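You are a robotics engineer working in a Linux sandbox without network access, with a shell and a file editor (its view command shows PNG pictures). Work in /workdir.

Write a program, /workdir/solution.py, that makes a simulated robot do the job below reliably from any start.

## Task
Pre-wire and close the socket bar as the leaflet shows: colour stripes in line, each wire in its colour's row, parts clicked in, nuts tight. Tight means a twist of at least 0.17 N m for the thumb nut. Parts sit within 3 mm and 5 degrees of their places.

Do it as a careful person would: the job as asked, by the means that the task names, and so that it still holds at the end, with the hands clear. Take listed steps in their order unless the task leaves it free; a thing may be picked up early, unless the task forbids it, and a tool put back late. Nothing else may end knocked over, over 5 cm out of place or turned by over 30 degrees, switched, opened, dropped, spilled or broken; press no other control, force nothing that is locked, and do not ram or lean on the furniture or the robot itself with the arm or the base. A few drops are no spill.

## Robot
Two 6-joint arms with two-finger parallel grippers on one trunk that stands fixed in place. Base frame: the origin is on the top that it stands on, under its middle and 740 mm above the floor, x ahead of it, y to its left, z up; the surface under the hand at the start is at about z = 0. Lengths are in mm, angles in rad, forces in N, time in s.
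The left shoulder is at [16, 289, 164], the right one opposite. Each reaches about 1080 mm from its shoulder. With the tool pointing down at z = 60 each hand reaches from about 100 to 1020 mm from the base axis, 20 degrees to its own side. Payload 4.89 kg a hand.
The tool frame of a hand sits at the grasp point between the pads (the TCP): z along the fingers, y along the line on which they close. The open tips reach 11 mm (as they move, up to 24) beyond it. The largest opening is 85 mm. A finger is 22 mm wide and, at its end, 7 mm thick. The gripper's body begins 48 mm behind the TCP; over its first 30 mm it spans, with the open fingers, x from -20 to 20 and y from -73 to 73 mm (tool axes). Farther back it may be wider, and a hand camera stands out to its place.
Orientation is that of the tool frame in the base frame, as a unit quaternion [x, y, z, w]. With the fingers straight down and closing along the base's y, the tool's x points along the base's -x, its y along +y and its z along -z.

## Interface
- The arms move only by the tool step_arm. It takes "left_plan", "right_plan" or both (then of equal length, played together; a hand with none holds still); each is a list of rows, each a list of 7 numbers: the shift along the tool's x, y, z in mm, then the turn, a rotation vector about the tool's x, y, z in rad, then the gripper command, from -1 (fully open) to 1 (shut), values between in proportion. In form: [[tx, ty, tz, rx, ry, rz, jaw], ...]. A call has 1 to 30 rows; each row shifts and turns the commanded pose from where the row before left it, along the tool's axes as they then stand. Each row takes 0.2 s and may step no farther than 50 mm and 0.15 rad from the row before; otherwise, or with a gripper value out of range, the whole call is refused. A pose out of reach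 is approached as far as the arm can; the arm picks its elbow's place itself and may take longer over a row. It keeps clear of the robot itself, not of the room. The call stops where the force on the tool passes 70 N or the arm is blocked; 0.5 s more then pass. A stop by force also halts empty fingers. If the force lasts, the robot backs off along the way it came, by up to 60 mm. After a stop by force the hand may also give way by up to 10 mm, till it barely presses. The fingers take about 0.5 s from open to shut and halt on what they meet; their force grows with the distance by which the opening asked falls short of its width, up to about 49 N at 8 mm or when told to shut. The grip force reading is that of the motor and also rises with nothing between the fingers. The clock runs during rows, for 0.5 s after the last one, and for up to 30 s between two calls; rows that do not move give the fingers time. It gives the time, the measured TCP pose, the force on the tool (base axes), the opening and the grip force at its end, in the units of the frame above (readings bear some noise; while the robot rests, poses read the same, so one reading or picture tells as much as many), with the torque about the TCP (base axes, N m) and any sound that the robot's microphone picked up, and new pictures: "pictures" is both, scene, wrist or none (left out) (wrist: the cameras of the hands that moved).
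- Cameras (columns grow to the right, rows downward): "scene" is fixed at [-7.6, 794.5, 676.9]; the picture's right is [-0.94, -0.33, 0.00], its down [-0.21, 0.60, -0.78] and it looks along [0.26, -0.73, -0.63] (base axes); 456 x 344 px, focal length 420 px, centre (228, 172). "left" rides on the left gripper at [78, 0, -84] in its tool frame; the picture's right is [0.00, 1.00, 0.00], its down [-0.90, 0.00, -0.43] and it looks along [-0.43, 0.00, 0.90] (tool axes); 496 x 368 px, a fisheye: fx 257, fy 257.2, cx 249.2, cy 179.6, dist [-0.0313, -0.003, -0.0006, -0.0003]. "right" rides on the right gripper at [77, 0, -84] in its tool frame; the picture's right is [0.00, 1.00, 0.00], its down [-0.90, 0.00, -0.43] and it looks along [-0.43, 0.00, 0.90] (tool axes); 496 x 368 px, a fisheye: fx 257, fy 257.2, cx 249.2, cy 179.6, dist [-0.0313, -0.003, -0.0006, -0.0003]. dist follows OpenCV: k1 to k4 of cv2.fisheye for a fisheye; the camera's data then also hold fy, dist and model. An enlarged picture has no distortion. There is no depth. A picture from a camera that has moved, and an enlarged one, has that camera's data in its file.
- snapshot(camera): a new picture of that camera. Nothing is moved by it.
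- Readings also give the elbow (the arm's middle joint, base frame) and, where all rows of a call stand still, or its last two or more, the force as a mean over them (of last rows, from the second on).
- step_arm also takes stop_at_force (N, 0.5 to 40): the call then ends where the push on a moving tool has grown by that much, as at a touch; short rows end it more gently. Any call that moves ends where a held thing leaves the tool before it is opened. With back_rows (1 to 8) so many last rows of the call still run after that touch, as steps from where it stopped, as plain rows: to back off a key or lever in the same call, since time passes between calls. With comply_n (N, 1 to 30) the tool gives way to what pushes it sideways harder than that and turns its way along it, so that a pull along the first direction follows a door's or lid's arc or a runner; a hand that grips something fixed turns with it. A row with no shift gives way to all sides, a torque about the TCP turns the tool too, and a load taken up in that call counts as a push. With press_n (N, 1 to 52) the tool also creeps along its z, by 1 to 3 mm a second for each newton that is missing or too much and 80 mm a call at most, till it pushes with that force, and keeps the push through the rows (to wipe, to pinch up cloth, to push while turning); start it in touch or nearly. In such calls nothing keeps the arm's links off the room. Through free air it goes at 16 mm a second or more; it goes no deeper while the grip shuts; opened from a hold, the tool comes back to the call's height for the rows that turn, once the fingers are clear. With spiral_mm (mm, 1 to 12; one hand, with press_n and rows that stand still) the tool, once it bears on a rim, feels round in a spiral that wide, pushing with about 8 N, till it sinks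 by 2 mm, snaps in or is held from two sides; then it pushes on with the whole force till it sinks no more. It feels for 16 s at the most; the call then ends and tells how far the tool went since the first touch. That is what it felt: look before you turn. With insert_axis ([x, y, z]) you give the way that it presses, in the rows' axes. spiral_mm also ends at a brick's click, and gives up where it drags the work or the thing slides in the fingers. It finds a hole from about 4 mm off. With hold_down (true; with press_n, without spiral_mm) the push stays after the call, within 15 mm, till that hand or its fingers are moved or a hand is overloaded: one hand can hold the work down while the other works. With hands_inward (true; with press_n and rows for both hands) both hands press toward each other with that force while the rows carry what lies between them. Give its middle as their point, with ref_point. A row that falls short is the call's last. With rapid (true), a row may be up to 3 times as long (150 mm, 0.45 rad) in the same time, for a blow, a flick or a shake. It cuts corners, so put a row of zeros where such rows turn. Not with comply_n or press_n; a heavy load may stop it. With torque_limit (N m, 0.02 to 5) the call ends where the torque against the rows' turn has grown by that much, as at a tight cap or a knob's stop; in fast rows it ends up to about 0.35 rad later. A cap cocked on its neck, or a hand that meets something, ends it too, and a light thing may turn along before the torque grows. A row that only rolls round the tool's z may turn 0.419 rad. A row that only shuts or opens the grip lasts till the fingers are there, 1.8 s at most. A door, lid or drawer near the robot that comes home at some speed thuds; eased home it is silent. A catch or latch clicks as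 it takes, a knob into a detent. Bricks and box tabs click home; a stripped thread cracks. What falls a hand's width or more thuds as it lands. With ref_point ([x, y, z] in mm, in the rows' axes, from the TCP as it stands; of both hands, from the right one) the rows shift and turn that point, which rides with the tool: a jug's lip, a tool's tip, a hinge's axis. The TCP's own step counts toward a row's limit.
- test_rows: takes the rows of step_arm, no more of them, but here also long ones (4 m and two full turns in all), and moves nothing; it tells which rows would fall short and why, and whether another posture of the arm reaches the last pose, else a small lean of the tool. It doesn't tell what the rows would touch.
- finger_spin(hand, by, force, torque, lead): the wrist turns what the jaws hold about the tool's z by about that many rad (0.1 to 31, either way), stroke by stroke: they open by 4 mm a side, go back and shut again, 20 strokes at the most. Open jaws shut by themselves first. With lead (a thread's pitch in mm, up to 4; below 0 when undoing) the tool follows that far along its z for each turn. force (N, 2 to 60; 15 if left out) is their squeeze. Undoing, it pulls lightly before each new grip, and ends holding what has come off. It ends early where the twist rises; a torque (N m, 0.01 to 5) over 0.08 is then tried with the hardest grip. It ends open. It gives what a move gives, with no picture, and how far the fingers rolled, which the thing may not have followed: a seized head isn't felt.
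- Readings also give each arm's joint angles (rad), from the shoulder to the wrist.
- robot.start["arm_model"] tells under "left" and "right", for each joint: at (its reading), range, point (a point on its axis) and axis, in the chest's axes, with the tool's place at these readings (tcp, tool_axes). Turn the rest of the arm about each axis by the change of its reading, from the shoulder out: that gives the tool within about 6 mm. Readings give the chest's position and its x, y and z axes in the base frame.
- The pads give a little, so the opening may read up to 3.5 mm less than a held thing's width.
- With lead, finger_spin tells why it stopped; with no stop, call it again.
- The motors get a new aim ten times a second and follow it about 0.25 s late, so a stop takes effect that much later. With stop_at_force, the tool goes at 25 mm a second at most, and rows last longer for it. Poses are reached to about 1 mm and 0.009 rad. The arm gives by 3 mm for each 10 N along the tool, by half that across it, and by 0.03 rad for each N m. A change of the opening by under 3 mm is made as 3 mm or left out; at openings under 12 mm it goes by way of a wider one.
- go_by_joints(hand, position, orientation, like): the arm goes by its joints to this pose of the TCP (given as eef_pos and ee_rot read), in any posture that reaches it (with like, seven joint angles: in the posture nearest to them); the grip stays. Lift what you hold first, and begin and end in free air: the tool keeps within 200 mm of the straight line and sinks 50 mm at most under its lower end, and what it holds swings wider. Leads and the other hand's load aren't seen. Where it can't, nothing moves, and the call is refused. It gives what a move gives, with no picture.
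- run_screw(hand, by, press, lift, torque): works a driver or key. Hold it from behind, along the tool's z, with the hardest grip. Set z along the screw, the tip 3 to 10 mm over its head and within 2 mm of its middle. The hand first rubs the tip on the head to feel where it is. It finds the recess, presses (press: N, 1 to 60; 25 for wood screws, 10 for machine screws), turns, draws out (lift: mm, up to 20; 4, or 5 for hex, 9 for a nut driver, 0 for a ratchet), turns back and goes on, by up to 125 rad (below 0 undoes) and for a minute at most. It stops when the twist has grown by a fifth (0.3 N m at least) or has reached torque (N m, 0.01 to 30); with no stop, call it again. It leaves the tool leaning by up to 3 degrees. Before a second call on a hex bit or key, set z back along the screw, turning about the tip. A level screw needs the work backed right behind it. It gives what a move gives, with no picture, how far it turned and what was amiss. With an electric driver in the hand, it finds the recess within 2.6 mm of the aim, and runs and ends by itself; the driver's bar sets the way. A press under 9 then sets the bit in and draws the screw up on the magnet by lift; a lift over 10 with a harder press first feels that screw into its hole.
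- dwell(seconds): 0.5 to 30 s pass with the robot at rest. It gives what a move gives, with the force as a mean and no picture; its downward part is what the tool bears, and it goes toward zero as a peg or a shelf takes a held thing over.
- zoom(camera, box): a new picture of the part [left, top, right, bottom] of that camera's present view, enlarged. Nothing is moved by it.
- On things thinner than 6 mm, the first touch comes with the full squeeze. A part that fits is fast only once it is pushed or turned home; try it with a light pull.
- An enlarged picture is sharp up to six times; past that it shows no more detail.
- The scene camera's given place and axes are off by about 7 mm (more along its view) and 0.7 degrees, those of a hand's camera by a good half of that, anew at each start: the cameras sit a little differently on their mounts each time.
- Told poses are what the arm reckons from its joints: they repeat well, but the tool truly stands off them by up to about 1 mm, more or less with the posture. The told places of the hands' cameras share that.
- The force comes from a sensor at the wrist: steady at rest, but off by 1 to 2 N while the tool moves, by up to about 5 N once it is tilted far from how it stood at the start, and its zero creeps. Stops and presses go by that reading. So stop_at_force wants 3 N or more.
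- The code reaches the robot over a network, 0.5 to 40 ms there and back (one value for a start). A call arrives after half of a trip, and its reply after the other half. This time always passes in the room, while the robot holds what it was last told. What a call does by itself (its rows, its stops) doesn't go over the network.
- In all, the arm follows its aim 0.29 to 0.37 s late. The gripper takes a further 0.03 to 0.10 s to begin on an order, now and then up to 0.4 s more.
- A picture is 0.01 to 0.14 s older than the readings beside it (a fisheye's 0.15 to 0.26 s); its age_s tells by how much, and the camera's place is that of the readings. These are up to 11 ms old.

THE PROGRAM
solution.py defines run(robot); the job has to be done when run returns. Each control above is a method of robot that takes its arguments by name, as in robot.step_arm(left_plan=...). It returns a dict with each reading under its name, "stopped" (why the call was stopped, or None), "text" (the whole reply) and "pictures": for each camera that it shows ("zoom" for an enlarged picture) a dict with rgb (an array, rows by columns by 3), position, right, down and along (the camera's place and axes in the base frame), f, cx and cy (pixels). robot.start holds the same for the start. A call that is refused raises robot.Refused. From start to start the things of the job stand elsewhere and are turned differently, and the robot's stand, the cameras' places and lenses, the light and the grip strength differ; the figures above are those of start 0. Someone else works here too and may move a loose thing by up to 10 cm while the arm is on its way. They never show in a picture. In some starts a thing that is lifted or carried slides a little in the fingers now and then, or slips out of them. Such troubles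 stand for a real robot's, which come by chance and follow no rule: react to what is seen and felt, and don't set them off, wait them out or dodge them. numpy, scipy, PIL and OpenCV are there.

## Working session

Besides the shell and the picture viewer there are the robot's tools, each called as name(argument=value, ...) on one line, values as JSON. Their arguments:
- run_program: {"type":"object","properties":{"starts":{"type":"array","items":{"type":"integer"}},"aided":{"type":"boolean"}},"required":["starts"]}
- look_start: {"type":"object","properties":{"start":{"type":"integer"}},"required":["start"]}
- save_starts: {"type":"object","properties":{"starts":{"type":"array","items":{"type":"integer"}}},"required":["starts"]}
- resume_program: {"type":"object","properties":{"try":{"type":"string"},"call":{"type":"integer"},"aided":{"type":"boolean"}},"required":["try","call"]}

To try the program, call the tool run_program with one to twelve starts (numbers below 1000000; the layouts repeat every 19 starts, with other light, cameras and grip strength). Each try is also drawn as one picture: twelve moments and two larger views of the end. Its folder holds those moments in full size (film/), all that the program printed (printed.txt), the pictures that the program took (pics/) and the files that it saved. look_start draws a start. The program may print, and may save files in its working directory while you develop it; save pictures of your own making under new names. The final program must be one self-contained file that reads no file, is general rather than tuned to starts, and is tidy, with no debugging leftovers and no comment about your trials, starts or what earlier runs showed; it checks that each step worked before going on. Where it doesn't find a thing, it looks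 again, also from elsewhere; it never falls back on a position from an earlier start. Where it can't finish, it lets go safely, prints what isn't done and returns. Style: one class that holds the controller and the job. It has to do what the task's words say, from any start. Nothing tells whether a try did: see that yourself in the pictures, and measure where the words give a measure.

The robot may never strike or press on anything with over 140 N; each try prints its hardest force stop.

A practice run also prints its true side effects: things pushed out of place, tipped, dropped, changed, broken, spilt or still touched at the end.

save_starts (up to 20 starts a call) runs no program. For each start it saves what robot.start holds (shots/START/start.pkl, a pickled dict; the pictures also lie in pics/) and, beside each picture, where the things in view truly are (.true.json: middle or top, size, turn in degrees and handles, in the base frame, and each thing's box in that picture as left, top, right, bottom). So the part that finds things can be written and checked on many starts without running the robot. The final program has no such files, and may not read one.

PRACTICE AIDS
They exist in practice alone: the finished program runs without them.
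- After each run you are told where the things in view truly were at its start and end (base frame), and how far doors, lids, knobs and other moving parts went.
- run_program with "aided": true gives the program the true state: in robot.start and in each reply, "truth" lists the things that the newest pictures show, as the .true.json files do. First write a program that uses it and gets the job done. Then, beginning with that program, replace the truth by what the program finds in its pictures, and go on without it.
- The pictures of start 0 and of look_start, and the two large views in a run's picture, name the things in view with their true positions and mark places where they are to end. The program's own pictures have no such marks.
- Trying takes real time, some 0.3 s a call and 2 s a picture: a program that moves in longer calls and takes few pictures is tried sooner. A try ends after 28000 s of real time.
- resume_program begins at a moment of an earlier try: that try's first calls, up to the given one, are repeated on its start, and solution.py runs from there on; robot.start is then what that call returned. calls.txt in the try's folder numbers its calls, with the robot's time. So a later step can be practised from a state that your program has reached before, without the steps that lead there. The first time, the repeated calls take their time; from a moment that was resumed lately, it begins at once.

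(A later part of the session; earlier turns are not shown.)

```bash
cd /workdir && cat src/a_geom.py src/b_parts.py
```

```text
"""Assembles the socket bar: modules, link wires, tail wires, back cover, cable bush, thumb nuts.

Lengths are in mm and poses are 4x4 matrices. Every part has its x axis along the bar, toward the
end with the colour patches, and its z axis up; the red row then lies at +y. The origin of a wire
is at its lower tips, that of any other part in the middle of its top face.
"""
from dataclasses import dataclass
from itertools import combinations, product

import cv2
import numpy as np
from numpy.linalg import inv, norm
from scipy.ndimage import binary_fill_holes
from scipy.optimize import least_squares
from scipy.spatial.transform import Rotation

HANDS = ("left", "right")
OTHER = {"left": "right", "right": "left"}
SIDE = {"left": -1, "right": 1}
WRIST_OFFSET = 134.0
CLEAR_HEIGHT = 115.0
STIFFNESS = 3.0
FINGER_ROOM = 11.0
PICK_HOVER = 55.0
NUT_TORQUE = 0.25
ROWS = {"green": 0.0, "red": 15.0, "blue": -15.0}
PLATE_TOP = 20.5
MAT_TOP = -12.5
RACK_TOP = -2.5
LEAFLET_Y = -215.0
PATCH_X = 105.5
WINDOWS_X = (72.0, 24.0, -24.0, -72.0)
LINKS_X = (48.0, 0.0, -48.0)
TAILS_X = 84.0
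LABEL_X = -20.0
STUDS_X = (-122.0, 122.0)
STUD_HEIGHT = 53.2
MODULE_TOP = 14.4
COVER_TOP = 41.0
BUSH_TOP = 51.6
NUT_TOP = 56.0
HOLE_X = 12.0
HOLE_DEPTH = 9.5
WIRE_RADIUS = 1.65
CORE_RADIUS = 0.87
CORE_LENGTH = 10.0
LINK_HEIGHT = 28.7
BEND_RADIUS = 5.0
# Turn against the bar, pitch, distance and sideways offset of the views that calibrate a camera.
CALIBRATION_VIEWS = ((-1.6, 0.0, 280, 0), (-1.3, 0.5, 215, -70), (-0.6, -0.15, 215, 0),
                     (0.0, 0.45, 300, -90), (0.6, -0.15, 215, 0), (1.3, 0.5, 215, 70),
                     (1.8, 0.1, 230, 70))


# ---------------------------------------------------------------- geometry

def pose(position=(0, 0, 0), rotvec=(0, 0, 0)):
    result = np.eye(4)
    result[:3, :3] = cv2.Rodrigues(np.array(rotvec, float))[0]
    result[:3, 3] = position
    return result


def shift(x=0.0, y=0.0, z=0.0):
    return pose((x, y, z))


def upright(position, yaw):
    return pose(position, (0, 0, yaw))


def pointing_down(position, yaw=0.0, pitch=0.0):
    """Tool pose with the fingers down; its camera stands behind it, as seen along yaw."""
    return upright(position, yaw) @ pose(rotvec=(0, np.pi + pitch, 0))


def transform(frame, points):
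    return np.asarray(points, float) @ frame[:3, :3].T + frame[:3, 3]


def rotvec_of(frame):
    return Rotation.from_matrix(frame[:3, :3]).as_rotvec()


def yaw_of(frame):
    return np.arctan2(frame[1, 0], frame[0, 0])


def heading_of(tool):
    """The yaw of pointing_down that leads to a tool pose."""
    return np.arctan2(-tool[0, 1], tool[1, 1])


def tilt_of(frame):
    return np.arccos(np.clip(frame[2, 2], -1, 1))


def distance(first, second):
    return norm(first[:3, 3] - second[:3, 3])


def angle_between(first, second):
    return norm(rotvec_of(inv(first) @ second))


def wrap(angle):
    return (angle + np.pi) % (2 * np.pi) - np.pi


def unit(vectors):
    return vectors / norm(vectors, axis=-1, keepdims=True)


# ---------------------------------------------------------------- boxes
# A box is its lowest and its highest corner; a solid is a pose with a stack of boxes in it.

def box(x, y, z):
    """Each axis is given as a range or as a half width."""
    return np.array([(-span, span) if np.isscalar(span) else span for span in (x, y, z)], float).T


def corners(boxes):
    return np.array([corner for each in boxes for corner in product(*each.T)])


def edge_points(each):
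    """Points along the edges of a box."""
    return np.vstack([np.linspace(a, b, int(norm(b - a) / 3) + 2)
                      for a, b in combinations(corners([each]), 2) if np.sum(a != b) == 1])


def least_gap(boxes, points):
    """The least distance from boxes to points in their frame; below zero where one is inside."""
    beyond = np.maximum(boxes[:, None, 0] - points, points - boxes[:, None, 1])
    gaps = norm(np.maximum(beyond, 0), axis=2) + np.minimum(beyond.max(2), 0)
    return gaps.min(initial=100.0)


def hidden_by(frame, boxes, eye, points):
    eye, points = transform(inv(frame), eye), transform(inv(frame), points)
    crossings = (boxes[:, :, None] - eye) / (points - eye + 1e-9)
    enter, leave = crossings.min(1).max(2), crossings.max(1).min(2)
    return np.any((enter < leave) & (enter < 1) & (enter > 0), 0)


def tip_reach(opening):
    """How far the finger tips stand beyond the TCP."""
    return np.sqrt(57.0 ** 2 - (opening / 2 - 6.2) ** 2) - 33.0


def gripper_boxes(opening, closing_to=85.0):
    """Fingers, linkage, body, camera and wrist in the tool frame."""
    tip, inner = tip_reach(min(opening, closing_to)), opening / 2
    finger = [(11, 6.5, (tip - 38, tip)), (8, 13.5, (tip - 44, tip - 6.5)),
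              (14, 20, (tip - 44, tip - 39))]
    boxes = [box(x, sorted((s * inner, s * (inner + y))), z) for x, y, z in finger for s in (1, -1)]
    return np.array(boxes + [box(14, inner + 32, (-48, tip - 44)),
                             box(19, min(73, inner + 42), (-60, tip - 55)),
                             box(20, 73, (-100, -48)), box((-56, 100), 20, (-123, -80)),
                             box(45, 45, (-260, -95))])


# ---------------------------------------------------------------- cameras
# A view is a picture with its camera's true pose and the solids that may hide things in it.

def camera_pose(picture):
    result = shift(*picture["position"])
    axes = np.column_stack([picture["right"], picture["down"], picture["along"]])
    result[:3, :3] = Rotation.from_matrix(axes).as_matrix()
    return result


def project(view, points):
    x, y, z = np.moveaxis((points - view["pose"][:3, 3]) @ view["pose"][:3, :3], -1, 0)
    if view.get("model") == "fisheye":
        radius = np.hypot(x, y) + 1e-9
        angle = np.arctan2(radius, z)
        bent = angle * (1 + sum(k * angle ** (2 * i + 2) for i, k in enumerate(view["dist"])))
        x, y = x * bent / radius, y * bent / radius
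    else:
        x, y = x / np.maximum(z, 1), y / np.maximum(z, 1)
    return np.stack([view["cx"] - 0.5 + view["f"] * x,
                     view["cy"] - 0.5 + view.get("fy", view["f"]) * y], -1)


def sample(image, pixels):
    pixels = pixels.astype(np.float32)
    return cv2.remap(image, pixels[..., 0], pixels[..., 1], cv2.INTER_LINEAR)


def in_sight(view, points, solids=(), margin=2):
    pixels, size = project(view, points), np.array(view["rgb"].shape[1::-1])
    seen = np.all((pixels > margin) & (pixels < size - 1 - margin), -1)
    for frame, boxes in [*view["solids"], *solids]:
        seen &= ~hidden_by(frame, boxes, view["pose"][:3, 3], points)
    return seen


def pixel_size(view, point):
    return norm(point - view["pose"][:3, 3]) / view["f"]


def rectify(view, plane, half_size, cell):
    """The view laid flat on a plane's xy, black where it shows nothing, and each cell's place."""
    xs, ys = (np.arange(-half, half + cell / 2, cell) for half in half_size)
    grid = np.stack(np.meshgrid(xs, ys, [0.0]), -1)[:, :, 0]
    points = transform(plane, grid)
    seen = in_sight(view, points.reshape(-1, 3)).reshape(*grid.shape[:2], 1)
    return (sample(view["rgb"], project(view, points)) + np.float32(0.1)) * seen, grid


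def colour_strength(image, colour):
    red, green, blue = np.moveaxis(np.log(image.astype(np.float32) + 12), -1, 0)
    if colour == "red":
        return (red - np.maximum(green, blue)) / 0.38
    if colour == "blue":
        return np.minimum((blue - red) / 0.62, (blue - green) / 0.18)
    return np.minimum((green - red) / 0.55, (green - blue) / 0.12)


def blobs(mask, grid, smallest, largest):
    """The cells, in plane coordinates, of every patch of the mask whose area is within limits."""
    count, labels, stats, _ = cv2.connectedComponentsWithStats(mask.astype(np.uint8))
    area = stats[:, cv2.CC_STAT_AREA] * (grid[0, 1, 0] - grid[0, 0, 0]) ** 2
    return [grid[labels == i] for i in range(1, count) if smallest <= area[i] <= largest]


# ---------------------------------------------------------------- outlines and their fit
# An outline is an array of rows: a point, the edge's direction there, and a signed radius that is
# zero for a sharp edge and otherwise stands for one flank of a round rod.

def line(start, end, radius=0.0, gap=1.0):
    start, end = np.array(start, float), np.array(end, float)
    count = max(2, int(norm(end - start) / gap))
    points = np.linspace(start, end, count)
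    flanks = (radius, -radius) if radius else (0.0,)
    return np.vstack([np.c_[points, np.tile([*unit(end - start), r], (count, 1))] for r in flanks])


def circle(x, y, z, radius, count=16, start=0.0, end=2 * np.pi):
    angle = start + (np.arange(count) + 0.5) * (end - start) / count
    cos, sin, zero = np.cos(angle), np.sin(angle), np.zeros(count)
    return np.c_[x + radius * cos, y + radius * sin, zero + z, -sin, cos, zero, zero]


def rectangle(x, y, z, length, width, corner=1.5, gap=1.0):
    a, b = length / 2, width / 2
    return np.vstack([line((x - a + corner, y + s * b, z), (x + a - corner, y + s * b, z), gap=gap)
                      for s in (1, -1)] +
                     [line((x + s * a, y - b + corner, z), (x + s * a, y + b - corner, z), gap=gap)
                      for s in (1, -1)])


def moved(outline, frame):
    return np.c_[transform(frame, outline[:, :3]), outline[:, 3:6] @ frame[:3, :3].T, outline[:, 6]]


def outline_points(view, outline, frame):
    points = transform(frame, outline[:, :3])
    along = outline[:, 3:6] @ frame[:3, :3].T
    across = unit(np.cross(along, points - view["pose"][:3, 3]))
    return points + across * outline[:, 6:], along, across


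def edge_image(view, colour):
    """The smoothed picture, with a further channel that brings out a wire's colour."""
    if ("edges", colour) not in view:
        image = np.sqrt(view["rgb"].astype(np.float32) + 8)
        if colour:
            image = np.dstack([0.6 * image, 5 * np.clip(colour_strength(view["rgb"], colour), 0.3, 1.3)])
        view["edges", colour] = cv2.GaussianBlur(image, (0, 0), 1.0)
    return view["edges", colour]


def find_edges(view, outline, frame, reach, colour=None):
    """For each outline point: the nearby edge's pixel, its normal in pixels a mm, and its worth."""
    points, along, across = outline_points(view, outline, frame)
    pixels = project(view, points)
    tangent = unit(project(view, points + 0.1 * along) - pixels)
    normal = tangent[:, ::-1] * (1, -1)
    normal *= np.abs(np.sum((project(view, points + across) - pixels) * normal, 1, keepdims=True))
    step = 0.7 / np.median(norm(normal, axis=1))
    offsets = np.arange(-int(reach / step) - 3, int(reach / step) + 4) * step
    profile = sample(edge_image(view, colour), pixels[:, None] + offsets[:, None] * normal[:, None])
    slope = norm(profile[:, 2:] - profile[:, :-2], axis=2)
    offsets = offsets[1:-1]
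    peaks = (slope[:, 1:-1] >= slope[:, :-2]) & (slope[:, 1:-1] > slope[:, 2:])
    merit = np.sqrt(slope[:, 1:-1]) * peaks * np.exp(-0.7 * (offsets[1:-1] / reach) ** 2)
    best, index = merit.argmax(1) + 1, np.arange(len(points))
    before, peak, after = slope[index, best - 1], slope[index, best], slope[index, best + 1]
    found = offsets[best] + step * 0.5 * (after - before) / (2 * peak - before - after + 1e-6)
    worth = np.clip(peak / 0.5, 0, 1) * (peak > 0.1) * (merit.max(1) > 0)
    return pixels + np.clip(found, -2 * reach, 2 * reach)[:, None] * normal, normal, worth


def edge_errors(view, outline, frame, edges):
    pixels, normal, _ = edges
    miss = project(view, outline_points(view, outline, frame)[0]) - pixels
    return np.sum(miss * normal, 1) / np.sum(normal ** 2, 1)


@dataclass
class Shape:
    """An outline, the boxes with which the thing hides parts of it, and a wire's colour."""
    outline: np.ndarray
    body: np.ndarray = None
    colour: str = None

    def visible(self, view, frame):
        solids = [] if self.body is None else [(frame, self.body)]
        return self.outline[in_sight(view, outline_points(view, self.outline, frame)[0], solids, 8)]


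FREE = (20, 20, 20, 0.5, 0.5, 0.5)
LEVEL = (20, 20, 20, 0, 0, 0.5)


def fit(views, shape, guess, slack=FREE, reaches=(2.0, 1.0, 0.5), pivot=np.eye(4)):
    """Pose near guess at which a shape lies on the views' edges, and the share of it that does.

    slack tells how far the pose may well differ from guess, along and about the axes of pivot, a
    frame within the shape.
    """
    slack, change = np.array(slack, float), np.zeros(6)
    before, after = guess @ pivot, inv(pivot)

    def placed(values):
        return before @ pose(*(values * slack).reshape(2, 3)) @ after

    def misses(values):
        frame = placed(values)
        return np.concatenate([edge_errors(v, o, frame, e) for (v, o), e in zip(seen, edges)])

    for reach in reaches:
        seen = [(view, shape.visible(view, placed(change))) for view in views]
        seen = [(view, part) for view, part in seen if len(part) > 10]
        if not seen:
            return guess, 0.0
        edges = [find_edges(view, part, placed(change), reach, shape.colour) for view, part in seen]
        weights = worth = np.concatenate([e[2] for e in edges])
        for width in (reach / 2, reach / 5):
            change = least_squares(lambda values: np.r_[misses(values) * weights, 0.3 * values],
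                                   change, loss="cauchy", f_scale=width, max_nfev=8, x_scale="jac").x
            weights = worth / np.hypot(1, misses(change) * 5 / reach)
    close = max(0.3, 0.7 * pixel_size(views[0], before[:3, 3]))
    matched = (np.abs(misses(change)) < close) & (worth > 0)
    return placed(change), matched.sum() / max(len(matched), 0.2 * len(shape.outline))


# ---------------------------------------------------------------- the parts

@dataclass
class Grip:
    """A tool pose in a part's frame, and the part's width between the pads."""
    tool: np.ndarray
    width: float
    cost: float


@dataclass(eq=False)
class Kind:
    """A sort of part.

    It has so many equal turns about z and may lie on the faces that rests turn down. Its pose is
    uncertain by slack and is told by the ball focus. On the way to its seat it is sighted at the
    height hover, may touch from entry on, and has to go without force as far as home.
    """
    name: str
    extent: np.ndarray
    shape: Shape
    grips: list
    focus: tuple
    surround: float
    hover: float
    entry: float
    home: float
    clicks: bool = True
    turns: int = 1
    slack: tuple = FREE
    rests: tuple = ((0, 0, 0),)

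    def resting(self, place, yaw, rest):
        """Pose of the part as it lies with its middle over a point of the floor."""
        turned = pose(rotvec=rest)
        points = transform(turned, corners([self.extent]))
        return upright(place, yaw) @ shift(*-points.mean(0)[:2], -points[:, 2].min()) @ turned


@dataclass(eq=False)
class Part:
    kind: Kind
    pose: np.ndarray
    share: float = 1.0

    @property
    def middle(self):
        return transform(self.pose, self.kind.extent.mean(0))


def grips(centre, width, yaws, depths, offsets=(0,), cost=0.0):
    """Grips from all sides round a closing line through centre; the tips pass it by a depth."""
    leans = np.r_[-0.13, 0.13, np.radians(np.arange(-180, 180, 15))]
    return [Grip(pointing_down(centre, yaw, lean) @ shift(offset, 0, depth - tip_reach(width)), width,
                 cost + depths.index(depth) + 0.1 * abs(offset))
            for yaw, lean, depth, offset in product(yaws, leans, depths, offsets)]


def link_outline():
    straight, bend = HOLE_X - BEND_RADIUS, LINK_HEIGHT - BEND_RADIUS
    parts = [line((-straight, 0, LINK_HEIGHT), (straight, 0, LINK_HEIGHT), WIRE_RADIUS, 0.7)]
    angle = np.linspace(0.1, np.pi / 2 - 0.1, 8)
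    sin, cos, zero = np.sin(angle), np.cos(angle), np.zeros(8)
    for s in (1, -1):
        parts += [line((s * HOLE_X, 0, CORE_LENGTH + 1.5), (s * HOLE_X, 0, bend), WIRE_RADIUS),
                  circle(s * HOLE_X, 0, CORE_LENGTH, WIRE_RADIUS, 20)]
        parts += [np.c_[s * (straight + BEND_RADIUS * sin), zero, bend + BEND_RADIUS * cos,
                        s * cos, zero, -sin, zero + r] for r in (WIRE_RADIUS, -WIRE_RADIUS)]
    return np.vstack(parts)


def link_kind(colour):
    legs = np.array([box((x - 1.1, x + 1.1), 1.1, (CORE_LENGTH, 16)) for x in (HOLE_X, -HOLE_X)])
    options = (grips((0, 0, 20), 27.3, ACROSS, (3.7,), (0, 3, -3)) +
               grips((0, 0, 24), 3.3, ALONG, (7.7,), (3.5, -3.5), cost=3))
    return Kind(f"{colour} link", box(13.65, WIRE_RADIUS, (0, 30.35)), Shape(link_outline(), legs, colour),
                options, ((0, 0, 18), 24), surround=32, hover=35, entry=12, home=5, turns=2,
                slack=(3, 3, 0.5, 0.1, 0.005, 0.03))


def tail_kind(colour):
    outline = np.vstack([line((0, 0, CORE_LENGTH + 1.5), (0, 0, 64), WIRE_RADIUS),
                         circle(0, 0, CORE_LENGTH, WIRE_RADIUS, 30)])
    shape = Shape(outline, np.array([box(1.1, 1.1, (CORE_LENGTH, 16))]), colour)
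    options = grips((0, 0, 60), 3.3, np.arange(8) * np.pi / 4, (15,), (0, 4, -4))
    return Kind(f"{colour} tail", box(WIRE_RADIUS, WIRE_RADIUS, (0, 75)), shape, options,
                ((0, 0, 35), 32), surround=32, hover=35, entry=12, home=5, turns=8, slack=(3, 3, 0.5, 0.1, 0.1, 0))


def module_kind(name):
    outline = np.vstack([rectangle(0, y, 0, 15, 7) for y in ROWS.values()] +
                        [circle(x, y, 0, 3.05) for y in ROWS.values() for x in (HOLE_X, -HOLE_X)])
    return Kind(name, box(22.5, 22.5, (-26, 0)), Shape(outline), grips((0, 0, -9), 45, ALONG + ACROSS, (2.5, 0)),
                ((0, 0, 0), 34), surround=75, hover=45, entry=14, home=7)


def cover_kind():
    outline = np.vstack([rectangle(TAILS_X, 0, -0.7, 13.6, 43.5), rectangle(LABEL_X, 0, 0, 70, 30, gap=2),
                         rectangle(0, 0, -1, 272, 58, corner=6, gap=2.5)] +
                        [circle(x, 0, -0.7, 3.5) for x in STUDS_X])
    return Kind("back cover", box(136, 29, (-41, 0)), Shape(outline), grips((22, 0, -15), 58, (np.pi,), (9,)),
                ((70, 0, 0), 80), surround=130, hover=95, entry=90, home=2.5, clicks=False)


def bush_kind():
    outline = np.vstack([rectangle(0, 0, 0, 16.4, 47.6, corner=4), rectangle(0, 0, -10.5, 19, 50.2, corner=5),
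                         rectangle(0, 0, -1.3, 5.7, 35.7, corner=3)])
    shape = Shape(outline, np.array([box(9, 24, (-10.5, -2))]))
    options = grips((0, 0, -5), 19, ACROSS, (3.5, 0)) + grips((0, 0, -5), 50, ALONG, (3.5, 0), cost=2)
    return Kind("cable bush", box(9.5, 25.1, (-13, 0)), shape, options, ((0, 0, -4), 36),
                surround=48, hover=52, entry=45, home=4, turns=2)


def nut_kind():
    outline = np.vstack([circle(0, 0, -0.5, 12.2, 60), circle(0, 0, -11, 12.2, 60), circle(0, 0, -0.3, 3.25, 30),
                         line((0, 0, -10), (0, 0, -1), 12.2), line((0, 0, -14.5), (0, 0, -11.5), 4.8, 0.5),
                         circle(0, 0, -15, 4.8, 24)])
    body = np.array([box(11.8 * np.cos(a), 11.8 * np.sin(a), (-10.8, -0.7)) for a in np.linspace(0.2, 1.37, 5)] +
                    [box(3.2, 3.2, (-14.8, -11))])
    options = grips((0, 0, -5.5), 24.8, np.arange(8) * np.pi / 4, (3.5, 0))
    return Kind("thumb nut", box(12.4, 12.4, (-15, 0)), Shape(outline, body), options, ((0, 0, -6), 24),
                surround=36, hover=42, entry=16, home=8, clicks=False, turns=8, slack=(20, 20, 20, 0.5, 0.5, 0),
                rests=((0, 0, 0), (0, np.pi / 2, 0)))


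ALONG, ACROSS = (0.0, np.pi), (np.pi / 2, -np.pi / 2)
SWITCH, SOCKET = module_kind("switch module"), module_kind("socket module")
LINKS = {colour: link_kind(colour) for colour in ROWS}
TAILS = {colour: tail_kind(colour) for colour in ROWS}
COVER, BUSH, NUT = cover_kind(), bush_kind(), nut_kind()

PATCHES = Shape(np.vstack([rectangle(PATCH_X, y, 0, 14, 9) for y in ROWS.values()]))
PLATE = Shape(np.vstack([PATCHES.outline, rectangle(0, 0, 0, 271.4, 57.2, 4, 3),
                         rectangle(0, 0, 0, 191.2, 46.2, 3, 3)]))
STUDS = np.vstack([part for x in STUDS_X for part in (
    line((x, 0, 43), (x, 0, STUD_HEIGHT - 2), 3.0, 0.5), circle(x, 0, STUD_HEIGHT, 2.0))])

# The work board and what stands behind it, in the bar's frame.
TABLE = box(900, 900, (-100, -PLATE_TOP))
MAT = box(380, (-195, 105), (-PLATE_TOP, MAT_TOP))
JIG = box(150, 41.5, (MAT_TOP, -3))
RACK = box((-365, -176), (-42, 83), (MAT_TOP, RACK_TOP))
FRAME = box(136, 29, (MAT_TOP, 0))
LEAFLET = (pose((20, LEAFLET_Y, -PLATE_TOP), (0.464, 0, 0)), box(240, (-80, 0), (0, 296)))
FIXTURES = [(np.eye(4), each) for each in (TABLE, MAT, JIG, RACK, FRAME)] + [LEAFLET]
FIXTURES += [(shift(x), box(3, 3, (0, STUD_HEIGHT))) for x in STUDS_X]

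# The leaflet's steps. The links that stand next to the tails can only be gripped flat, which takes
# free rows beside them, so they are the first at their places.
STEPS = [(SWITCH if x == WINDOWS_X[0] else SOCKET, shift(x, 0, MODULE_TOP)) for x in WINDOWS_X]
STEPS += [(LINKS[colour], shift(LINKS_X[(row + step) % 3], y, MODULE_TOP - HOLE_DEPTH))
          for step in range(3) for row, (colour, y) in enumerate(ROWS.items())]
STEPS += [(TAILS[colour], shift(TAILS_X, y, MODULE_TOP - HOLE_DEPTH)) for colour, y in ROWS.items()]
STEPS += [(COVER, shift(z=COVER_TOP)), (BUSH, shift(TAILS_X, 0, BUSH_TOP))]
STEPS += [(NUT, shift(x, 0, NUT_TOP)) for x in STUDS_X]


class Obstacles:
    """Boxes, each with its pose, that the gripper has to keep clear of."""

    def __init__(self, solids):
        self.inverses = np.array([inv(frame) for frame, _ in solids])
        self.boxes = np.array([each for _, each in solids])
        self.points = np.vstack([transform(frame, edge_points(each)) for frame, each in solids])

    def gap(self, tool, boxes):
        points = transform(tool, corners(boxes))
        points = points @ self.inverses[:, :3, :3].transpose(0, 2, 1) + self.inverses[:, None, :3, 3]
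        near = self.points[norm(self.points - tool[:3, 3], axis=1) < 170]
        return min(least_gap(self.boxes, points), least_gap(boxes, transform(inv(tool), near)))


# ---------------------------------------------------------------- telling parts in a picture

def floor_at(bar, point):
    """The point of the table, mat, jig or rack that lies under a point."""
    x, y, _ = transform(inv(bar), point)
    tops = [each[1, 2] for each in (MAT, JIG, RACK) if np.all((each[0, :2] < (x, y)) & ((x, y) < each[1, :2]))]
    return transform(bar, (x, y, max(tops, default=-PLATE_TOP)))


def tones(image):
    """Brightness, greenness and warmth, each against that of the mat."""
    values = np.log(cv2.blur(image, (3, 3)) + 8) @ np.array([[1, 1, 1], [-1.5, 3, -1.5], [3, 0, -3]]).T / 3
    mat = values[(values[..., 1] > 0.1) & (values[..., 2] < -0.1)]
    return np.moveaxis(values - (np.median(mat, 0) if len(mat) > 200 else (4.6, 0.17, -0.33)), -1, 0)


def spots(view, plane, radius, masks, smallest, largest):
    """Middle, direction and area of the whole patches on a plane that masks picks by their tones."""
    cell = max(0.4, pixel_size(view, plane[:3, 3]))
    image, grid = rectify(view, plane, (radius, radius), cell)
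    disc = cv2.getStructuringElement(cv2.MORPH_ELLIPSE, (int(7 / cell) | 1,) * 2)
    unseen = (image[..., 0] == 0).astype(np.uint8)
    for mask in masks(*tones(image)):
        mask = cv2.morphologyEx(binary_fill_holes(mask & ~unseen).astype(np.uint8), cv2.MORPH_OPEN, disc)
        for cells in blobs(mask | cv2.dilate(unseen, disc), grid, smallest, largest):
            points = transform(plane, cells)
            x, y = np.linalg.eigh(np.cov(points[:, :2].T))[1][:, 1]
            yield points.mean(0), np.arctan2(y, x), len(cells) * cell ** 2


def find_stripes(view, plane, radius, cell):
    """Poses on a plane of every red, green and blue triple of stripes or patches."""
    image, grid = rectify(view, plane, (radius, radius), cell)
    reds, blues = ([cells.mean(0) for cells in blobs(colour_strength(image, c) > 0.9, grid, 30, 260)]
                   for c in ("red", "blue"))
    found = []
    for red, blue in product(reds, blues):
        middle, across = (red + blue) / 2, red - blue
        between = sample(view["rgb"], project(view, transform(plane, [[middle]])))
        if 22 < norm(across) < 38 and colour_strength(between, "green").item() > 0.5:
            found.append(plane @ upright(middle, np.arctan2(-across[0], across[1])))
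    return found


def find_plate(view, point, radius):
    """Pose of the frame's plate, whose patches are sought around a point, or None."""
    fits = [fit([view], PLATE, patches @ shift(-PATCH_X), LEVEL, (4.0, 2.0, 1.0))
            for patches in find_stripes(view, shift(*point), radius, 0.8)]
    return max([(None, 0.55), *fits], key=lambda result: result[1])[0]


def refine(views, kind, guess, reach=3.0):
    """The part of a kind that lies near guess, set level if it is nearly so."""
    finest = max(0.6, pixel_size(views[0], guess[:3, 3]))
    focus = shift(*kind.focus[0]) if kind.shape.colour is None else np.eye(4)
    found, share = fit(views, kind.shape, guess, kind.slack, np.geomspace(reach, finest, 4), focus)
    if kind.shape.colour is None and tilt_of(found) < 0.08:
        level = upright((found @ focus)[:3, 3], yaw_of(found)) @ inv(focus)
        found, share = fit(views, kind.shape, level, (*kind.slack[:3], 0, 0, kind.slack[5]), (finest,) * 2, focus)
    return Part(kind, found, share)


def find_modules(view, ground, radius):
    for guess in find_stripes(view, ground @ shift(z=24), radius, 0.7):
        body = transform(guess, [[(x, y, 0) for x in (-19, 0, 19) for y in (-7.5, 7.5)]])
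        dark = np.median(sample(view["rgb"], project(view, body))) < 1.3 * np.median(view["rgb"])
        yield Part(SWITCH if dark else SOCKET, guess)


def find_cover(view, ground, radius):
    def white(bright, _, warm):
        return [(bright > level) & (warm < 0.45) for level in (0.5, 0.6, 0.7)]

    for middle, yaw, _ in spots(view, ground @ shift(z=COVER_TOP), radius, white, 1500, 2700):
        guesses = [upright(middle, yaw + turn) @ shift(-LABEL_X) for turn in ALONG]
        if all(in_sight(view, transform(guess, [(TAILS_X + 10, 0, 0)])) for guess in guesses):
            found, share = max((fit([view], COVER.shape, guess, LEVEL, (4.0, 2.0, 1.0), shift(LABEL_X))
                                for guess in guesses), key=lambda result: result[1])
            if share > 0.75:
                yield Part(COVER, found, share)


def find_black_parts(view, ground, radius):
    def black(bright, green, warm):
        return [(bright < -0.1) & (green < -0.075) & (warm < 0.55)]

    for middle, yaw, area in spots(view, ground @ shift(z=9), radius, black, 180, 1700):
        kind = NUT if area < 800 else BUSH
        yield Part(kind, kind.resting(middle - (0, 0, 9), yaw + np.pi / 2, kind.rests[0]))


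def find_standing_wires(views, bar):
    """The wires that stand in the rack."""
    xs, ys = (np.arange(*span) for span in RACK.T[:2])
    feet = np.stack(np.meshgrid(xs, ys, [RACK_TOP - CORE_LENGTH]), -1)[:, :, 0]
    link = [(x, 0, LINK_HEIGHT) for x in (-7, -2, 2, 7)] + [(x, 0, z) for x in (-HOLE_X, HOLE_X) for z in (14, 21)]
    tail = [(0, 0, z) for z in range(13, 65, 7)]
    found = []
    for colour in ROWS:
        tints = [np.clip(colour_strength(cv2.blur(view["rgb"], (3, 3)), colour), 0, 1.2) for view in views]
        for kind, spine, leans in ((LINKS[colour], link, [(0, 0, 0)]),
                                   (TAILS[colour], tail, list(product((-0.055, 0, 0.055), (-0.055, 0, 0.055), [0])))):
            scores = np.array([np.min([
                np.mean([sample(tint, project(view, transform(bar, feet + point)))
                         for point in transform(pose(rotvec=lean), spine)], 0)
                for view, tint in zip(views, tints)], 0) for lean in leans])
            while scores.max() > 0.6:
                lean, row, column = np.unravel_index(scores.argmax(), scores.shape)
                found.append(refine(views, kind, bar @ pose(feet[row, column], leans[lean]), 2.0))
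                scores[:, norm(feet - feet[row, column], axis=2) < 30] = 0
    return [part for part in found if part.share > 0.5]
```

```bash
cd /workdir && cat src/c_ctrl.py src/d_look.py
```

```text
# ---------------------------------------------------------------- the controller

class Failed(Exception):
    """The job can't be finished."""


class Retry(Exception):
    """A step went wrong in a way that a fresh look may mend."""


class SocketBarJob:
    """One hand works at a time. Loose parts are kept in the base frame, fitted ones in the bar's
    frame and the held one in the tool's."""

    def __init__(self, robot):
        self.robot = robot
        self.state = robot.start
        self.aim = {hand: self.tool(hand) for hand in HANDS}
        self.opening = {hand: self.state[f"{hand}_opening"] for hand in HANDS}
        self.lens = {hand: dict(robot.start["pictures"][hand]) for hand in HANDS}
        self.picture_size = {h: np.array(self.lens[h].pop("rgb").shape[1::-1]) for h in HANDS}
        self.told_mount = {h: inv(self.tool(h)) @ camera_pose(self.lens[h]) for h in HANDS}
        self.mount = dict(self.told_mount)
        self.base = {h: np.array(robot.start["arm_model"][h]["point"][0][:2]) for h in HANDS}
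        self.hand = self.bar = self.held = self.grip = None
        self.loose, self.fitted = [], []
        self.clicked = False

    # ------------------------------------------------------------ motion

    def tool(self, hand=None):
        hand = hand or self.hand
        turn = Rotation.from_quat(self.state[f"{hand}_ee_rot"]).as_rotvec()
        return pose(self.state[f"{hand}_eef_pos"], turn)

    def width(self):
        return self.state[f"{self.hand}_opening"]

    def rows(self, path, step, turn):
        """Rows that lead the commanded pose straight through the poses of path."""
        jaw = float(np.clip(1 - self.opening[self.hand] / 42.5, -1, 1))
        rows, here = [], self.aim[self.hand]
        for goal in path:
            way, spin = goal[:3, 3] - here[:3, 3], rotvec_of(inv(here) @ goal)
            count = int(max(norm(way) / step, norm(spin) / turn)) + 1
            for i in range(count):
                axes = (here @ pose(rotvec=spin * i / count))[:3, :3]
                rows.append([*(way @ axes / count).tolist(), *(spin / count).tolist(), jaw])
            here = goal
        return rows

    def move(self, *path, opening=None, step=45.0, turn=0.14, rest=0, **options):
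        """Runs through path and returns why the arm was stopped, or None."""
        hand = self.hand
        if opening is not None:
            self.opening[hand] = opening
        path = path or (self.aim[hand],)
        rows = self.rows([*path] + [path[-1]] * rest, step, turn)
        for first in range(0, len(rows), 30):
            self.state = self.robot.step_arm(**{f"{hand}_plan": rows[first:first + 30]}, **options)
            stopped, text = self.state["stopped"], self.state["text"]
            self.clicked |= "heard" in text and ("snap" in text or "click" in text)
            if stopped:
                break
        self.aim[hand] = path[-1]
        if stopped or "press_n" in options or "out of reach" in text:
            self.aim[hand] = shift(z=-self.state[f"{hand}_ft_force"][2] / STIFFNESS) @ self.tool()
        if self.held and ("left the tool" in str(stopped) or self.width() < self.grip.width / 2):
            name, self.held = self.held.kind.name, None
            raise Retry(f"the {name} slipped out of the fingers")
        return stopped

    def bearing(self, hand, position):
        """Direction in which the arm points with its tool at a position."""
        x, y = position[:2] - self.base[hand]
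        return np.arctan2(y, x) - SIDE[hand] * np.arcsin(min(1, WRIST_OFFSET / np.hypot(x, y)))

    def twist(self, hand, tool):
        return abs(wrap(heading_of(tool) - self.bearing(hand, tool[:3, 3])))

    def spare_reach(self, hand, tool):
        """By how much a tool pose lies within the arm's range, roughly."""
        wrist, heel = transform(tool, [(0, 0, -260), (0, 0, -140)]) - (*self.base[hand], 0)
        return min(925 - (wrist[2] - 250) ** 2 / 950 - norm(wrist[:2]), norm(heel[:2]) - 235,
                   150 * (2.95 - self.twist(hand, tool)))

    def solids(self, but=None):
        if self.bar is None:
            return [(shift(z=PLATE_TOP), TABLE)]
        mounted = FIXTURES + [(part.pose, part.kind.extent) for part in self.fitted]
        return ([(self.bar @ frame, each) for frame, each in mounted] +
                [(part.pose, part.kind.extent) for part in self.loose if part is not but])

    def clearance(self, obstacles, tool):
        """The least gap that the gripper and its load would have at a tool pose."""
        gap = obstacles.gap(tool, gripper_boxes(max(self.opening[self.hand], self.width())))
        if self.held:
            gap = min(gap, obstacles.gap(tool @ self.held.pose, self.held.kind.extent[None]))
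        return gap

    def route(self, start, goal, height):
        """Poses from start to goal by way of a height, within the turn of the wrist."""
        base, ends = self.base[self.hand], []
        for end in (start, goal):
            out = end[:2, 3] - base
            place = base + unit(out) * np.clip(norm(out), 245, 860)
            bearing, yaw = self.bearing(self.hand, place), heading_of(end)
            lean = rotvec_of(inv(pointing_down((0, 0, 0), yaw)) @ end)
            ends.append(np.r_[place, max(height, end[2, 3]), bearing + wrap(yaw - bearing), lean])
        path = []
        for values in np.linspace(*ends, 7):
            out = values[:2] - base
            values[:2] = base + unit(out) * max(norm(out), 245)
            path.append(pointing_down(values[:3], values[3]) @ pose(rotvec=values[4:]))
        return path + [goal]

    def travel(self, goal, opening=None):
        """Goes to goal by the lowest route that is well clear of everything."""
        obstacles = Obstacles(self.solids())
        if opening is not None:
            self.opening[self.hand] = opening
        for height in range(140, 360, 25):
            path = self.route(self.aim[self.hand], goal, height)
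            if min(self.clearance(obstacles, tool) for tool in path[:-1]) > 12:
                break
        if self.move(*path, rest=2):
            raise Retry("the arm was stopped on its way")

    def swing(self, bearing):
        """Folds the arm and turns it about its base."""
        hand = self.hand
        here = self.bearing(hand, self.aim[hand][:3, 3])
        folded = pointing_down((220, WRIST_OFFSET * SIDE[hand], 350))
        path = [upright((*self.base[hand], 0), b) @ folded for b in np.linspace(here, bearing, 6)]
        self.move(*self.route(self.aim[hand], path[0], 350), *path[1:], opening=85)

    def take_over(self, hand):
        """Tucks the other arm away behind the bench and brings this one out."""
        if self.hand != hand:
            self.hand = OTHER[hand]
            self.swing(1.5 * SIDE[self.hand])
            self.hand = hand
            self.swing(-0.1 * SIDE[hand])

    # ------------------------------------------------------------ pictures

    def zoom(self, point, radius):
        """An enlarged view of a ball around a point."""
        hand = self.hand
        lens = {**self.lens[hand], "pose": self.tool() @ self.mount[hand]}
        size = self.picture_size[hand]
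        half = np.clip(radius / pixel_size(lens, point), 20, 170)
        middle = np.clip(project(lens, point), half, size - half)
        frame = [int(round(v)) for v in (*(middle - half), *(middle + half))]
        picture = self.robot.zoom(camera=hand, box=frame)["pictures"]["zoom"]
        tool = camera_pose(picture) @ inv(self.told_mount[hand])
        fingers = gripper_boxes(self.width())[:9] + box(0.5, 0.5, 0.5)
        return {**picture, "hand": hand, "tool": tool, "pose": tool @ self.mount[hand],
                "solids": [(tool, fingers)]}

    def face(self, point, span, yaw=None, pitch=0.1, above=0.2):
        """Sets the camera on a point span away, as nearly with that yaw and pitch as the arm can.

        The point then lies so far above the picture's middle, clear of the fingers.
        """
        yaw = self.bearing(self.hand, point) if yaw is None else yaw
        obstacles = Obstacles(self.solids())

        def viewpoint(turn, tip):
            tool = pointing_down((0, 0, 0), yaw + turn, pitch + tip)
            return shift(*(point - transform(tool @ self.mount[self.hand], (0, -above * span, span)))) @ tool

        def cost(option):
            tool = viewpoint(*option)
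            return (abs(option[0]) + 2 * abs(option[1]) + max(0, 10 - self.spare_reach(self.hand, tool)) +
                    max(0, 15 - self.clearance(obstacles, tool)))

        self.travel(viewpoint(*min(product(np.arange(-12, 13) * 0.25, np.arange(-6, 5) * 0.1), key=cost)))

    # ------------------------------------------------------------ finding things

    def find_bar(self):
        for y in (100, -100, 300, -300):
            point = np.array([300, y, PLATE_TOP])
            self.face(point, 400)
            self.bar = find_plate(self.zoom(point, 220), point, 280)
            if self.bar is not None:
                return
        raise Failed("the frame was not found")

    def calibrate(self):
        """Finds the camera's true place on the hand, and the bar's, from views of the patches."""
        hand, sightings = self.hand, []
        middle = self.bar @ shift(PATCH_X)
        point, yaw = middle[:3, 3], yaw_of(middle)
        twist = self.bearing(hand, point) - yaw
        for turn, pitch, span, aside in sorted(CALIBRATION_VIEWS, key=lambda v: wrap(v[0] - twist)):
            target = transform(middle @ upright((0, 0, 0), turn), (0, aside, 0))
            self.face(target, span, yaw + turn, pitch, above=0)
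            view = self.zoom(point, 45)
            for guess in find_stripes(view, middle, 45, 0.5):
                plate, share = fit([view], PATCHES, guess @ shift(-PATCH_X), LEVEL)
                if share > 0.8:
                    sightings.append((view, find_edges(view, PATCHES.outline, plate, 0.5)))
        if len(sightings) < 5:
            raise Failed(f"the {hand} camera could not be calibrated")

        def unpack(values):
            return (self.told_mount[hand] @ pose(values[:3], values[3:6]),
                    middle @ upright(values[6:9], values[9]) @ shift(-PATCH_X))

        def misses(values):
            mount, bar = unpack(values)
            return np.concatenate([150 * values[3:6]] + [
                edges[2] * edge_errors({**view, "pose": view["tool"] @ mount}, PATCHES.outline, bar, edges)
                for view, edges in sightings])

        values = least_squares(misses, np.zeros(10), x_scale="jac").x
        result = least_squares(misses, values, loss="soft_l1", f_scale=0.5, x_scale="jac")
        self.mount[hand], self.bar = unpack(result.x)
        self.say('cal', hand, len(sightings), result.x[:6] * [1,1,1,57,57,57], np.std(result.fun), self.bar)

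    def note(self, sightings):
        """Adds what wide views, each with its aim and radius, show to the known loose parts."""
        for finder, (view, point, radius) in product((find_cover, find_modules, find_black_parts), sightings):
            for part in finder(view, shift(*point[:2], self.bar[2, 3] + MAT_TOP), 1.25 * radius):
                known = [(frame, each[None] + box(2, 2, 2)) for frame, each in self.solids()[4:]]
                if part.middle[0] > 125 and in_sight(view, part.middle[None], known).all():
                    self.loose.append(part)
                    self.say('noted', part.kind.name, part.pose, part.share)

    def survey(self):
        """Finds all loose parts anew."""
        sightings = []
        for x in (-260, -90, 80, 250, 400):
            point = transform(self.bar, (x, -45, 0))
            self.face(point, 410, pitch=0.2)
            sightings.append((self.zoom(point, 200), point, 200))
        views = []
        if not any(part.kind is TAILS["blue"] for part in self.fitted):
            point = transform(self.bar, (*RACK.mean(0)[:2], 15))
            for turn in (-0.7, 0.7):
                self.face(point, 330, self.bearing(self.hand, point) + turn, pitch=-0.2)
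                views.append(self.zoom(point, 125))
        self.loose = find_standing_wires(views, self.bar) if views else []
        for part in self.loose: self.say('wire', part.kind.name, inv(self.bar) @ part.pose, part.share)
        self.note(sightings)

    def look_around(self, point):
        """Finds the loose parts around a point anew, but for the wires."""
        point = floor_at(self.bar, point)
        self.face(point, 350, pitch=0.2)
        self.loose = [part for part in self.loose if part.kind.shape.colour or norm(part.middle - point) > 110]
        self.note([(self.zoom(point, 180), point, 180)])

    def close_up(self, kind, frame, spare=0.0):
        centre, radius = kind.focus
        return self.zoom(transform(frame, centre), radius + spare)

    def locate(self, part, views, guesses=()):
        """Refines the pose of a loose part; if it isn't there, looks where it went."""
        found = max((refine(views, part.kind, guess) for guess in (part.pose, *guesses)), key=lambda p: p.share)
        self.say('locate', part.kind.name, found.pose, found.share, 'd', distance(found.pose, part.pose))
        if found.share < 0.6:
            self.loose.remove(part)
            self.look_around(part.middle)
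            raise Retry(f"the {part.kind.name} is not where it was")
        part.pose = found.pose

    def inspect(self, part, heading=None):
        """Looks at a loose part closely, from beside the heading with which it is to be gripped."""
        kind, point = part.kind, transform(part.pose, part.kind.focus[0])
        yaw = self.bearing(self.hand, point)
        if heading is not None:
            yaw = heading - 1.3 * np.sign(wrap(heading - yaw))
        self.face(point, 215, yaw, pitch=0.0, above=0.1)
        view = self.close_up(kind, part.pose, 5)
        place = floor_at(self.bar, part.middle)
        self.locate(part, [view], [kind.resting(place, turn, rest) for rest in kind.rests[1:]
                                   for turn in np.arange(12) * np.pi / 6])
        return view

    def sight_bar(self, seat, radius, frame_edges=False):
        """Measures the bar anew around a seat, from the arm's present posture."""
        shown = [part for part in self.fitted if part.kind is COVER]
        outlines = [STUDS] if shown else [STUDS, (PLATE if frame_edges else PATCHES).outline]
        shown = shown or [part for part in self.fitted if part.kind in (SWITCH, SOCKET)]
        outlines += [moved(part.kind.shape.outline, part.pose) for part in shown]
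        spot = shift(*seat[:2, 3], shown[0].pose[2, 3] if shown else 0)
        outline = np.vstack(outlines)
        outline = outline[norm(outline[:, :2] - spot[:2, 3], axis=1) < radius]
        body = np.array([part.kind.extent + part.pose[:3, 3] - (0, 0, 1.5 * (part in shown))
                         for part in self.fitted] + [FRAME - (0, 0, 1)])
        view = self.zoom(transform(self.bar, spot[:3, 3]), radius)
        if self.held:
            view["solids"].append((view["tool"] @ self.held.pose, self.held.kind.extent[None] + box(1, 1, 1)))
        bar, share = fit([view], Shape(outline, body), self.bar, (2, 2, 0.1, 0, 0, 0.005), (2.0, 1.0, 0.6), spot)
        self.say('bar', inv(self.bar @ spot) @ bar @ spot, share)
        if share > 0.5:
            self.bar = bar

    def sight_held(self):
        """Measures how the held part sits between the fingers."""
        kind, tool = self.held.kind, self.tool()
        view = self.close_up(kind, tool @ self.held.pose)
        pivot = inv(self.held.pose) @ shift(z=15)
        found, share = fit([view], kind.shape, view["tool"] @ self.held.pose,
                           (0.5, 0.5, 0.5, 0.005, 0.005, 0.01), (1.2, 0.8, 0.6), pivot)
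        self.say('held', inv(view["tool"] @ self.held.pose @ pivot) @ found @ pivot, share)
        if share > 0.6:
            self.held.pose = inv(view["tool"]) @ found
```

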